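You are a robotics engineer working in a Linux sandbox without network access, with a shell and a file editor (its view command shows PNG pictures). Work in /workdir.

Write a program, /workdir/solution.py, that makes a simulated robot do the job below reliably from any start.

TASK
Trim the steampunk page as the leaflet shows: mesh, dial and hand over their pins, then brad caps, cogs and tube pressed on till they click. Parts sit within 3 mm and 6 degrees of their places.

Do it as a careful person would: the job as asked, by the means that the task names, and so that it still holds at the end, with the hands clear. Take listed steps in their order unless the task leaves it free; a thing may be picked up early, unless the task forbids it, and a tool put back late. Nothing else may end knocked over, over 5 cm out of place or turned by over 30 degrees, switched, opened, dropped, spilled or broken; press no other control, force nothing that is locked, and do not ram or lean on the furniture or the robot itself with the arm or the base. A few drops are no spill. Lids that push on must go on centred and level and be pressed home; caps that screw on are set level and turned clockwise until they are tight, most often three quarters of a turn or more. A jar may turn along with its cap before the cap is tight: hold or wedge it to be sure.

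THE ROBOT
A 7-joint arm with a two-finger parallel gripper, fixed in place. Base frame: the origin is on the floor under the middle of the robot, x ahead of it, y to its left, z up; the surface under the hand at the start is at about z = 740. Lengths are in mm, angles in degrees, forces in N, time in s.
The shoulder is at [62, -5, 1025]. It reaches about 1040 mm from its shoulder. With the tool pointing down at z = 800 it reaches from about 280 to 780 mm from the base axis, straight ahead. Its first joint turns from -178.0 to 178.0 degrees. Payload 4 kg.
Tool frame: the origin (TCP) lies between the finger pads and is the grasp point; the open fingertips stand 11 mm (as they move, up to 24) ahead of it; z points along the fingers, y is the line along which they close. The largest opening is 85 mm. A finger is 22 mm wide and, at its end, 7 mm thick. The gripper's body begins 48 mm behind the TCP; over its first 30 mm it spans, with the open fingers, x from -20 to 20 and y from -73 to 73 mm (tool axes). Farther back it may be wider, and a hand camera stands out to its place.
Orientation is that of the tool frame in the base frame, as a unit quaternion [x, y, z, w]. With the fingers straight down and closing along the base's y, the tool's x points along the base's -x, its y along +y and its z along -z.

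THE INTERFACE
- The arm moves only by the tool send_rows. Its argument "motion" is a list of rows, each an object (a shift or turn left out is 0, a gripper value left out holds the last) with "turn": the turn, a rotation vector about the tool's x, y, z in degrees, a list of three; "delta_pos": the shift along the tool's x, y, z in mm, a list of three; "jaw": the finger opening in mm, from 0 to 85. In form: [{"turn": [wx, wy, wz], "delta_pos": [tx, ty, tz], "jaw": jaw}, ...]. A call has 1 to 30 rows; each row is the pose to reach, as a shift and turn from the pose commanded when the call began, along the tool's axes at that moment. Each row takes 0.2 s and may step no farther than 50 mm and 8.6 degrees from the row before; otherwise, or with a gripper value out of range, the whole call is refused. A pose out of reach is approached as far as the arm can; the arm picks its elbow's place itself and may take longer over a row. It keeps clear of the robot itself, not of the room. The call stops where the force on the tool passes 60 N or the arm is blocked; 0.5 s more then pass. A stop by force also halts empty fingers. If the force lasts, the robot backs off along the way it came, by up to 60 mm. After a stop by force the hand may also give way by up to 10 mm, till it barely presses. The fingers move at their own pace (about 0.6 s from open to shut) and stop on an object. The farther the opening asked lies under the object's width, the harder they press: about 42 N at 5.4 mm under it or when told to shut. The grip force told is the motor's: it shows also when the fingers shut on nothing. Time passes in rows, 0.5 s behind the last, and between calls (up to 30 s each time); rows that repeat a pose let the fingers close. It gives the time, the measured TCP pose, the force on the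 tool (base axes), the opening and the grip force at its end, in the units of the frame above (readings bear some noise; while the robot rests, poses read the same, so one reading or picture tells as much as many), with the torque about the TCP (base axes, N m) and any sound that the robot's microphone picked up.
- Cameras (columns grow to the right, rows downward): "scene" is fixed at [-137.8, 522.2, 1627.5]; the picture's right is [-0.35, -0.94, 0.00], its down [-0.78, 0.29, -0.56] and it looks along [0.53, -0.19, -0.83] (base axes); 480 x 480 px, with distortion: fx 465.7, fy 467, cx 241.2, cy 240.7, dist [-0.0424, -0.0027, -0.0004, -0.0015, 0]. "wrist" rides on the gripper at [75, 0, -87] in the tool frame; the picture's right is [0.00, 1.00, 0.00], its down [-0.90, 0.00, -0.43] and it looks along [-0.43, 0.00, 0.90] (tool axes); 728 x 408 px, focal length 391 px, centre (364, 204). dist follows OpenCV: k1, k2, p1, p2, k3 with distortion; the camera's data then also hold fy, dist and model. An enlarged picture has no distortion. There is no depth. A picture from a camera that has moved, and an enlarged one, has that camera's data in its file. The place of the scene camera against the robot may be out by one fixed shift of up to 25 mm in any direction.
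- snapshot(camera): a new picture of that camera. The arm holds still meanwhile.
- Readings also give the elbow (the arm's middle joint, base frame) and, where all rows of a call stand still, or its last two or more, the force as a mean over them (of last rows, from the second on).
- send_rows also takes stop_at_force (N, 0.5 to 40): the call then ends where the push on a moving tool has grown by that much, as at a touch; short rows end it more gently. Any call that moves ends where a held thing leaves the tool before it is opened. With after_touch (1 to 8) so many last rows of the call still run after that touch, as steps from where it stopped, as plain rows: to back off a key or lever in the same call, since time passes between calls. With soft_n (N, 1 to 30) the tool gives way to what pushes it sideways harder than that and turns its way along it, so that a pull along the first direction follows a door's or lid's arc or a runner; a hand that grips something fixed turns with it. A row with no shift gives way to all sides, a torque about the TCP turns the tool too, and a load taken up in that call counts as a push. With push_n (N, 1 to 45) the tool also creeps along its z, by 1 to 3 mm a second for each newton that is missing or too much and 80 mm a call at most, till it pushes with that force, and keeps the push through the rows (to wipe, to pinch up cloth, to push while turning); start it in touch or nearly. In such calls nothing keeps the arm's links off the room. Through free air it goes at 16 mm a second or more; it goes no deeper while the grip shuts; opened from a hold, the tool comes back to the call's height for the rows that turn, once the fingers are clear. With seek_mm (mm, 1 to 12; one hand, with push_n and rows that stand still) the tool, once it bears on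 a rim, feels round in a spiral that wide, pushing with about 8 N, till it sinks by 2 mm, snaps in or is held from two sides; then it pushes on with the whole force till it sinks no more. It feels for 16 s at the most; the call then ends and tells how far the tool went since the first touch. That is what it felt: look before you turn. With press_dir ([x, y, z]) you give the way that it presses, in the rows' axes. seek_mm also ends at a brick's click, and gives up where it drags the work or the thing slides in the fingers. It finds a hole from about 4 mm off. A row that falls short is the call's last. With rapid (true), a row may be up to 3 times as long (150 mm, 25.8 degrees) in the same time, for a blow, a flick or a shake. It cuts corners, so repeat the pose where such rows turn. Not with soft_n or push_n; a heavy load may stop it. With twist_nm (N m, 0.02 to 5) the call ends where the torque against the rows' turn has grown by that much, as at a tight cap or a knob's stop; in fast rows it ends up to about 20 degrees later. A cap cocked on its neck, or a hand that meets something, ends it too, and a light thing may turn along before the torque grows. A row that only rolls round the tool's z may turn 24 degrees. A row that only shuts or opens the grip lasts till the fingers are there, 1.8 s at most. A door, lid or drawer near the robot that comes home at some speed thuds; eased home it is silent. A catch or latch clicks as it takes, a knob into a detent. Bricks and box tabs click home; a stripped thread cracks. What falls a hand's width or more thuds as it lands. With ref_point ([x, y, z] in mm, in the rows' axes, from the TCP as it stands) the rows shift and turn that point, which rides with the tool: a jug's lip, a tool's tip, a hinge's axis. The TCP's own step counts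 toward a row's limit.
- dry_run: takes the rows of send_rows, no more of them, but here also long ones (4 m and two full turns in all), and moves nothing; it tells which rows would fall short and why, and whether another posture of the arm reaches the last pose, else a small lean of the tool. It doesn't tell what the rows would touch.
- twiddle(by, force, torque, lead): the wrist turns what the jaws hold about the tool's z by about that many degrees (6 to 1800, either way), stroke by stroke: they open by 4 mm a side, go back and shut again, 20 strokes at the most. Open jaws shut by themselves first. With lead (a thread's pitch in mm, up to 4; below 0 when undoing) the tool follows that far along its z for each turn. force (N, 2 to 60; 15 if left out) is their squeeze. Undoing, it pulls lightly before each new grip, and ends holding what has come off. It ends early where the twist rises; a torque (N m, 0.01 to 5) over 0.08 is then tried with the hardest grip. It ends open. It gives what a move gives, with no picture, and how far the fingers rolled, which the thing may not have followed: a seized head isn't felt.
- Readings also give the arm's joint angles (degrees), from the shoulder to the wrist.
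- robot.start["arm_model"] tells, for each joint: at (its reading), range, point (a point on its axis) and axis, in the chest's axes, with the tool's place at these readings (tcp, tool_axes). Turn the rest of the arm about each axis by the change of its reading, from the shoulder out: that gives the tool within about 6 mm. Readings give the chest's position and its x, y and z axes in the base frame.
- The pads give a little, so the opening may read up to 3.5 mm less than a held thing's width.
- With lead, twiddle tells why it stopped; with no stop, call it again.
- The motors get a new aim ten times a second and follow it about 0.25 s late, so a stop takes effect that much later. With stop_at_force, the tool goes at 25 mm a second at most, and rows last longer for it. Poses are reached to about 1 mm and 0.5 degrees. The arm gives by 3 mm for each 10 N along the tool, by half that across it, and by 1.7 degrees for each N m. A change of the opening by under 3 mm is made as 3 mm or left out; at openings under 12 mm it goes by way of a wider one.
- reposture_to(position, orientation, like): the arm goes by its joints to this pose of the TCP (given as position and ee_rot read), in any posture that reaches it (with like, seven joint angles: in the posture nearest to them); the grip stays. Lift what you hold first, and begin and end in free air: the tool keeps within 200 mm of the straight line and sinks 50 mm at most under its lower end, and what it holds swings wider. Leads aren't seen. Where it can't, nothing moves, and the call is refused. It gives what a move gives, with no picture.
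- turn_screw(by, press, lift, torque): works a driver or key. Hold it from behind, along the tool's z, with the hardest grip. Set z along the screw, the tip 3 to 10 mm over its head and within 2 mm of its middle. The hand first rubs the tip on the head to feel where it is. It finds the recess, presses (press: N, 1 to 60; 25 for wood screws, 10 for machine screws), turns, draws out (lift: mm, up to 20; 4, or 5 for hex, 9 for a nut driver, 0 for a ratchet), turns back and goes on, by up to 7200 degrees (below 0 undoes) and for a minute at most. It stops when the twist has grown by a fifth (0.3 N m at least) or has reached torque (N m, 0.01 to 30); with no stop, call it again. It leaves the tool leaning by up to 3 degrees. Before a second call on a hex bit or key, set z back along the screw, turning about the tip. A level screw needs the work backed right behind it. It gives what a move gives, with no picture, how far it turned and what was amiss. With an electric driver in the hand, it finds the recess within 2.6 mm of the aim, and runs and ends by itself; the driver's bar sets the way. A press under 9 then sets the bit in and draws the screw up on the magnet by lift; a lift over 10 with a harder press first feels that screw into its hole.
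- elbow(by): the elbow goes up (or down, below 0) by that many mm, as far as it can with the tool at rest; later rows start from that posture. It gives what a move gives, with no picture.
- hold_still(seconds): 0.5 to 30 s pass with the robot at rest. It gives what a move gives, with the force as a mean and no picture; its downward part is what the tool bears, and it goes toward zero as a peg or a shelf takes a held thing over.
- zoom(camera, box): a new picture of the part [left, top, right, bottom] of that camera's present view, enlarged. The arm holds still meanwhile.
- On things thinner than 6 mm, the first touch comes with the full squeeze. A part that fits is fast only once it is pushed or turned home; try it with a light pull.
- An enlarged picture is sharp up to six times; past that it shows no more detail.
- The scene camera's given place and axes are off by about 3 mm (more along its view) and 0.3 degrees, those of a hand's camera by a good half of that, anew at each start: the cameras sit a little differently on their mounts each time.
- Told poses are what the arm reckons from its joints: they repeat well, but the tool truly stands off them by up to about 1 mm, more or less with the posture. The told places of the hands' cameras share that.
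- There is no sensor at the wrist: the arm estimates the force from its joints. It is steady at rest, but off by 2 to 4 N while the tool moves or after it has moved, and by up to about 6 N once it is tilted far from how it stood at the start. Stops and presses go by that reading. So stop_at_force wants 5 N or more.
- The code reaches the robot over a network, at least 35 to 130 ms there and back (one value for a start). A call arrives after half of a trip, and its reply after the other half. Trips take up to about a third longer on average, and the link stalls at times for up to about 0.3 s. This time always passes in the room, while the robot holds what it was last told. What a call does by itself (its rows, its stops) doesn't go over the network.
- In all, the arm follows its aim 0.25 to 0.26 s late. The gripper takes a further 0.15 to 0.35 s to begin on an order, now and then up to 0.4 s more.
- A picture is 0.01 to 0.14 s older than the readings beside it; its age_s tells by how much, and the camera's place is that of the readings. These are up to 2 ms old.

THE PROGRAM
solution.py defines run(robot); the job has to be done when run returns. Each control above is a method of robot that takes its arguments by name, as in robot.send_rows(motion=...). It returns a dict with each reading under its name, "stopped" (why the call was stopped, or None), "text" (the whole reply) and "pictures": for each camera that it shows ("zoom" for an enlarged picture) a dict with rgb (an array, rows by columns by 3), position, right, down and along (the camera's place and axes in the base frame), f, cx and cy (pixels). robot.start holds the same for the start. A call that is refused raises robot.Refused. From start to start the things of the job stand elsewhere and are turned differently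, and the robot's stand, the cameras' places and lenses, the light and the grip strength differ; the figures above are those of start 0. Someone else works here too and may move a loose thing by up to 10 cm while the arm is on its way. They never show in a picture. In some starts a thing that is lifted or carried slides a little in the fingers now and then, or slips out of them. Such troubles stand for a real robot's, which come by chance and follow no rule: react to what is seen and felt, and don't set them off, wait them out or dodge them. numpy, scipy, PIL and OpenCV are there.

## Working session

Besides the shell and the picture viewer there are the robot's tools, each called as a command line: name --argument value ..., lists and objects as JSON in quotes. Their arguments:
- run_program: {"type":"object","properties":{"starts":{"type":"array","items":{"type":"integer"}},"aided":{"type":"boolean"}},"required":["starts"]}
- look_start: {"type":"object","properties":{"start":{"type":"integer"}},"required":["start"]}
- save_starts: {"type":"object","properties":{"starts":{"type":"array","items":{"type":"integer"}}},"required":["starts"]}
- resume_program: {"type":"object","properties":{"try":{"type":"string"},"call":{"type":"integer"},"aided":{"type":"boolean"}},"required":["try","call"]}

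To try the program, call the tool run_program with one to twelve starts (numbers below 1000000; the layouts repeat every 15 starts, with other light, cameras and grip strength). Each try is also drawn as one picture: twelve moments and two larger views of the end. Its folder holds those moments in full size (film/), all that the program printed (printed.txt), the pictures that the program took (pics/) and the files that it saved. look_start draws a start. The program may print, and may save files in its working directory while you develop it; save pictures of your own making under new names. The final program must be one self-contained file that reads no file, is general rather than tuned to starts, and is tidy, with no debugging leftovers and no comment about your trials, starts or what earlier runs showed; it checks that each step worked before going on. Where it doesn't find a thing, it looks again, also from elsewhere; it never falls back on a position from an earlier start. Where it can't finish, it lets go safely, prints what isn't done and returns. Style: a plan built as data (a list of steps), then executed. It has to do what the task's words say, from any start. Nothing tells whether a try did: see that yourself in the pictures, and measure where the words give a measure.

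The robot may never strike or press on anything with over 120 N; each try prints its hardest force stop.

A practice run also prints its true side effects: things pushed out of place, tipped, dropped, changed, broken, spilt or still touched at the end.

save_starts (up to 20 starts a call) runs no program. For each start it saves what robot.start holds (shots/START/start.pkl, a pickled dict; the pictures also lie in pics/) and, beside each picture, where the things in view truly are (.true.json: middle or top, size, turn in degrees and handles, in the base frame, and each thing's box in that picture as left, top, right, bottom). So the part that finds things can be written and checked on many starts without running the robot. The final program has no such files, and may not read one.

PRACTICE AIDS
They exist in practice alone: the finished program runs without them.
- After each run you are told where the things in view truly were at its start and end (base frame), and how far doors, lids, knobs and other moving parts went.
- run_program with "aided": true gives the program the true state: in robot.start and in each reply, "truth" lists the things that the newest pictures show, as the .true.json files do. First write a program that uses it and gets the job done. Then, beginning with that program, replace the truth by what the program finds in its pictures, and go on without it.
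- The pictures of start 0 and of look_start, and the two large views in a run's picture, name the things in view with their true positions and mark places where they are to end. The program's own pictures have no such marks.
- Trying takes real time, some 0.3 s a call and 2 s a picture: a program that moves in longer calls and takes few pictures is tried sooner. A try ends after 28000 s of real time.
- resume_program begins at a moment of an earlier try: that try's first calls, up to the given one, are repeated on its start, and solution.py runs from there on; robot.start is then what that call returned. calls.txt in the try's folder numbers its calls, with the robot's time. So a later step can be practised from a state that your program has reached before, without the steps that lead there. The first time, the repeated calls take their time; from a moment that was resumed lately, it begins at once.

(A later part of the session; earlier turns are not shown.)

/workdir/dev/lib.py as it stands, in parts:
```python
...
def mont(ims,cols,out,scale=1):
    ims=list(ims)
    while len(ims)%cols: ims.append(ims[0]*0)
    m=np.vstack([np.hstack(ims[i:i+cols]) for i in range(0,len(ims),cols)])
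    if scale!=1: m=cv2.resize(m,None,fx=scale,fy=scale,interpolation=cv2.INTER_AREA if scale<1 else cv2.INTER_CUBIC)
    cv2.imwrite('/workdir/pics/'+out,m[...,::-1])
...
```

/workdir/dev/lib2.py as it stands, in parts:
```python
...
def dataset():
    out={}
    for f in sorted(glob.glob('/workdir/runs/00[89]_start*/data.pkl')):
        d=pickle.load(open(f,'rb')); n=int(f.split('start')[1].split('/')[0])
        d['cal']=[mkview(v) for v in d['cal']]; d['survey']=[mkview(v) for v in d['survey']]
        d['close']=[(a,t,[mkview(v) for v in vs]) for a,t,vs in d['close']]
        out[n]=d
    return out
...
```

View /workdir/pics/m0.png

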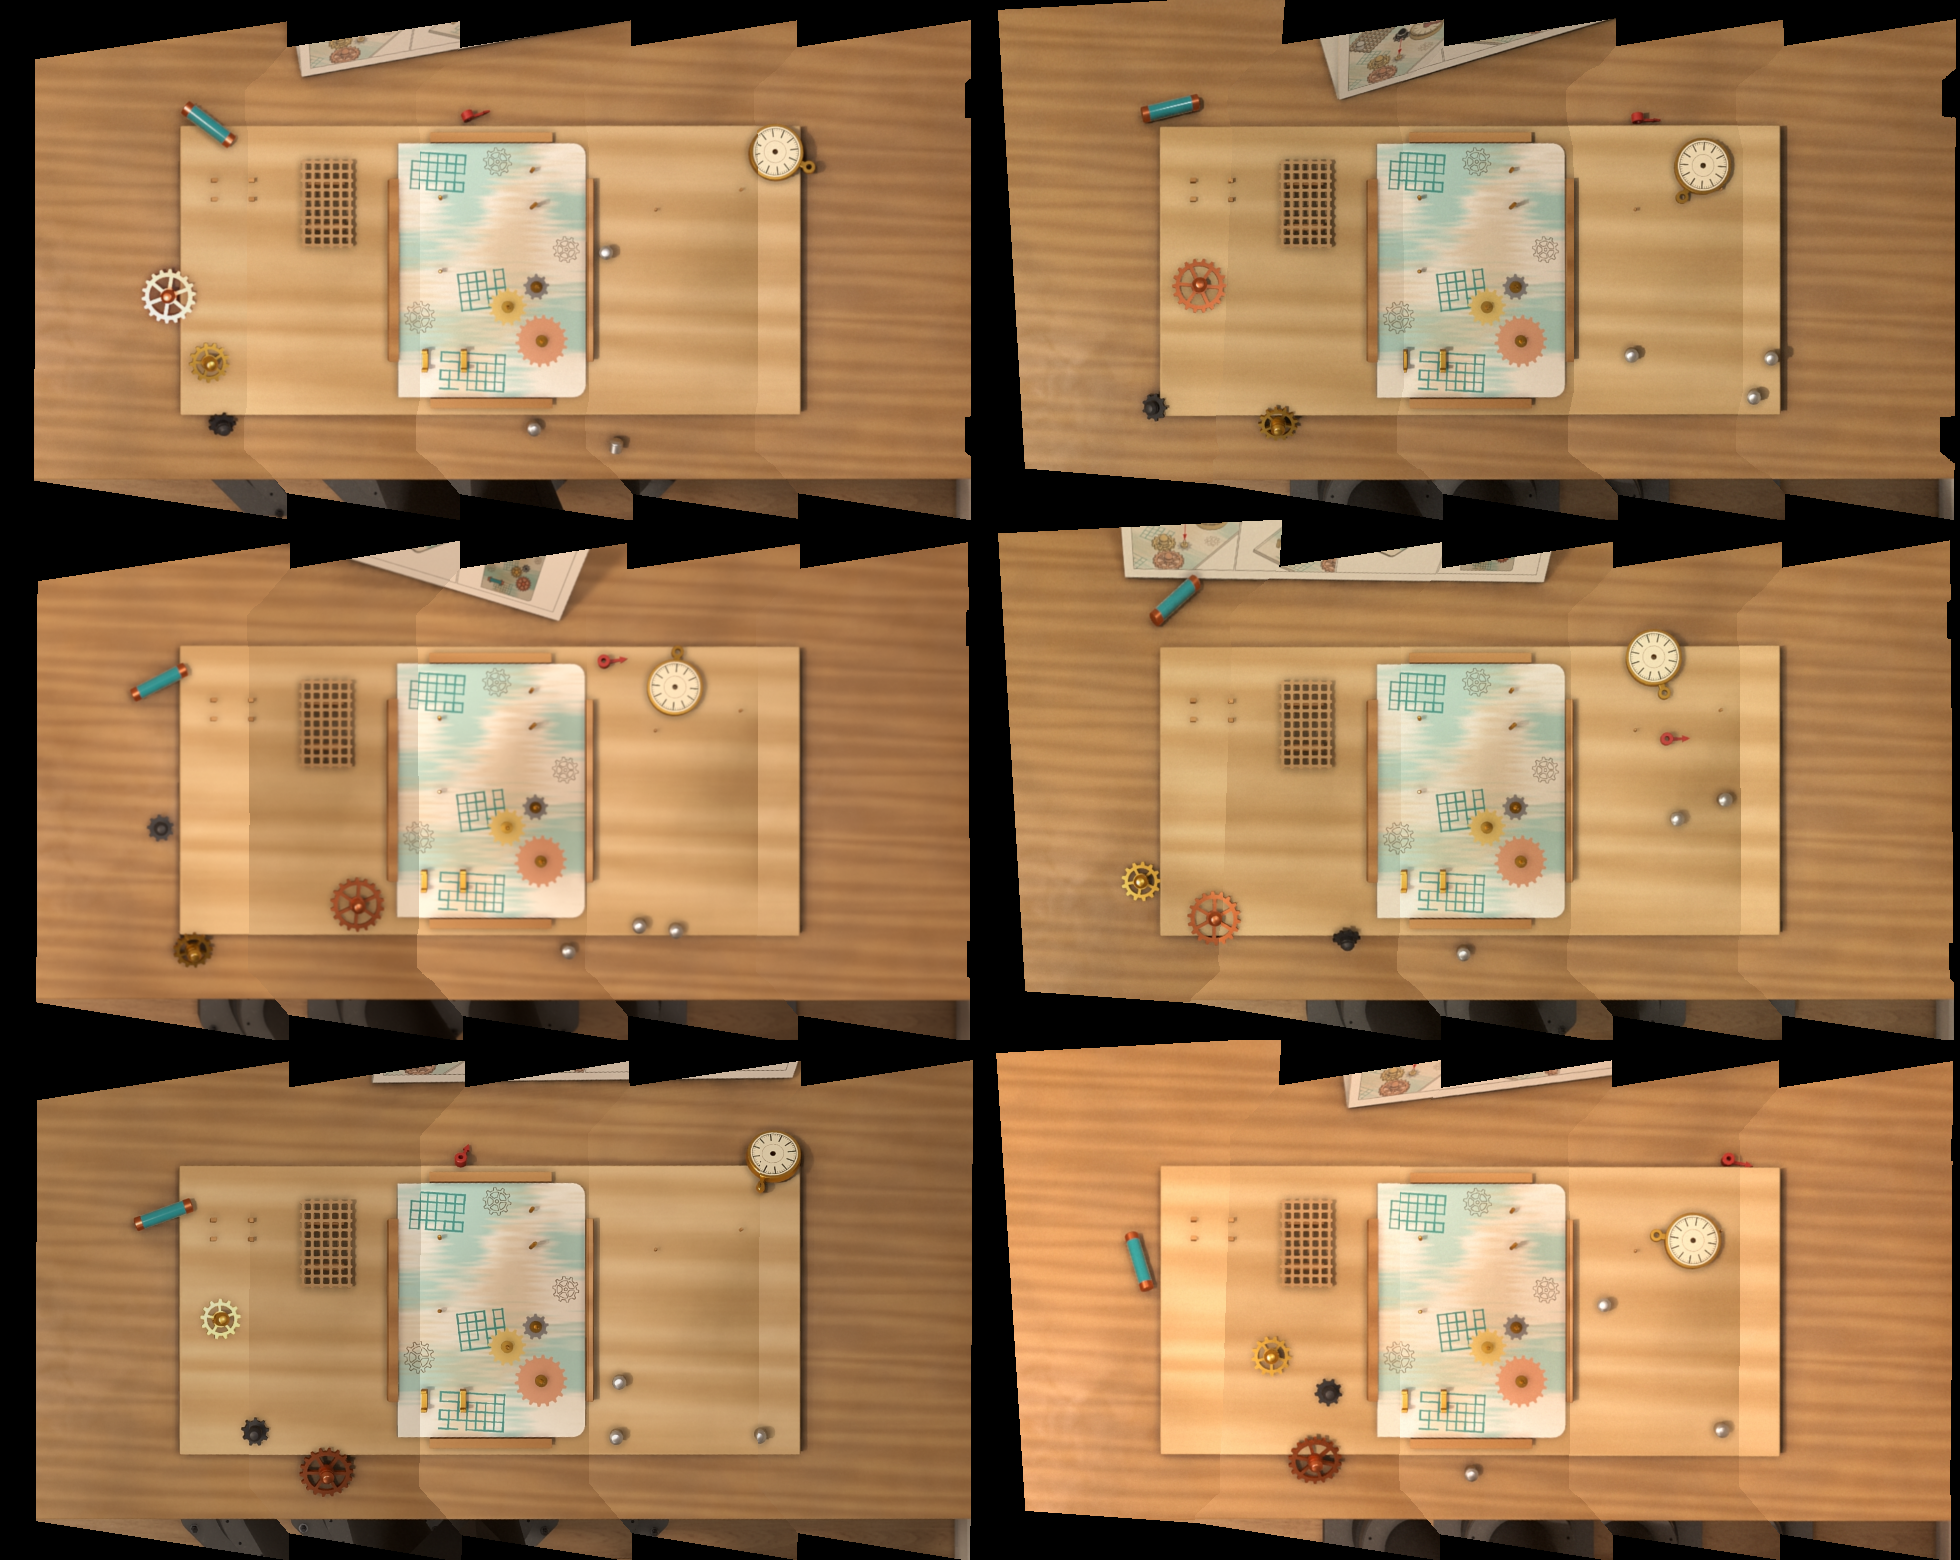

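```bash
cd /workdir; cat > dev/t6.py <<'E'
exec(open('/workdir/dev/lib2.py').read())
D=dataset(); ims=[]
for n,key in ((11,'brad'),(14,'brad'),(28,'brad'),(19,'brad'),(11,'hand'),(5,'hand'),(27,'hand'),(28,'hand'),(9,'small'),(11,'small'),(5,'small'),(14,'middle')):
    for a,t,vs in D[n]['close']:
        if key in a:
            for v in vs: ims.append(cv2.resize(v.rgb[44:364,204:524],None,fx=.75,fy=.75,interpolation=cv2.INTER_AREA))
mont(ims,8,'m0.png')
E
python dev/t6.py
```

```text
(no output)
```

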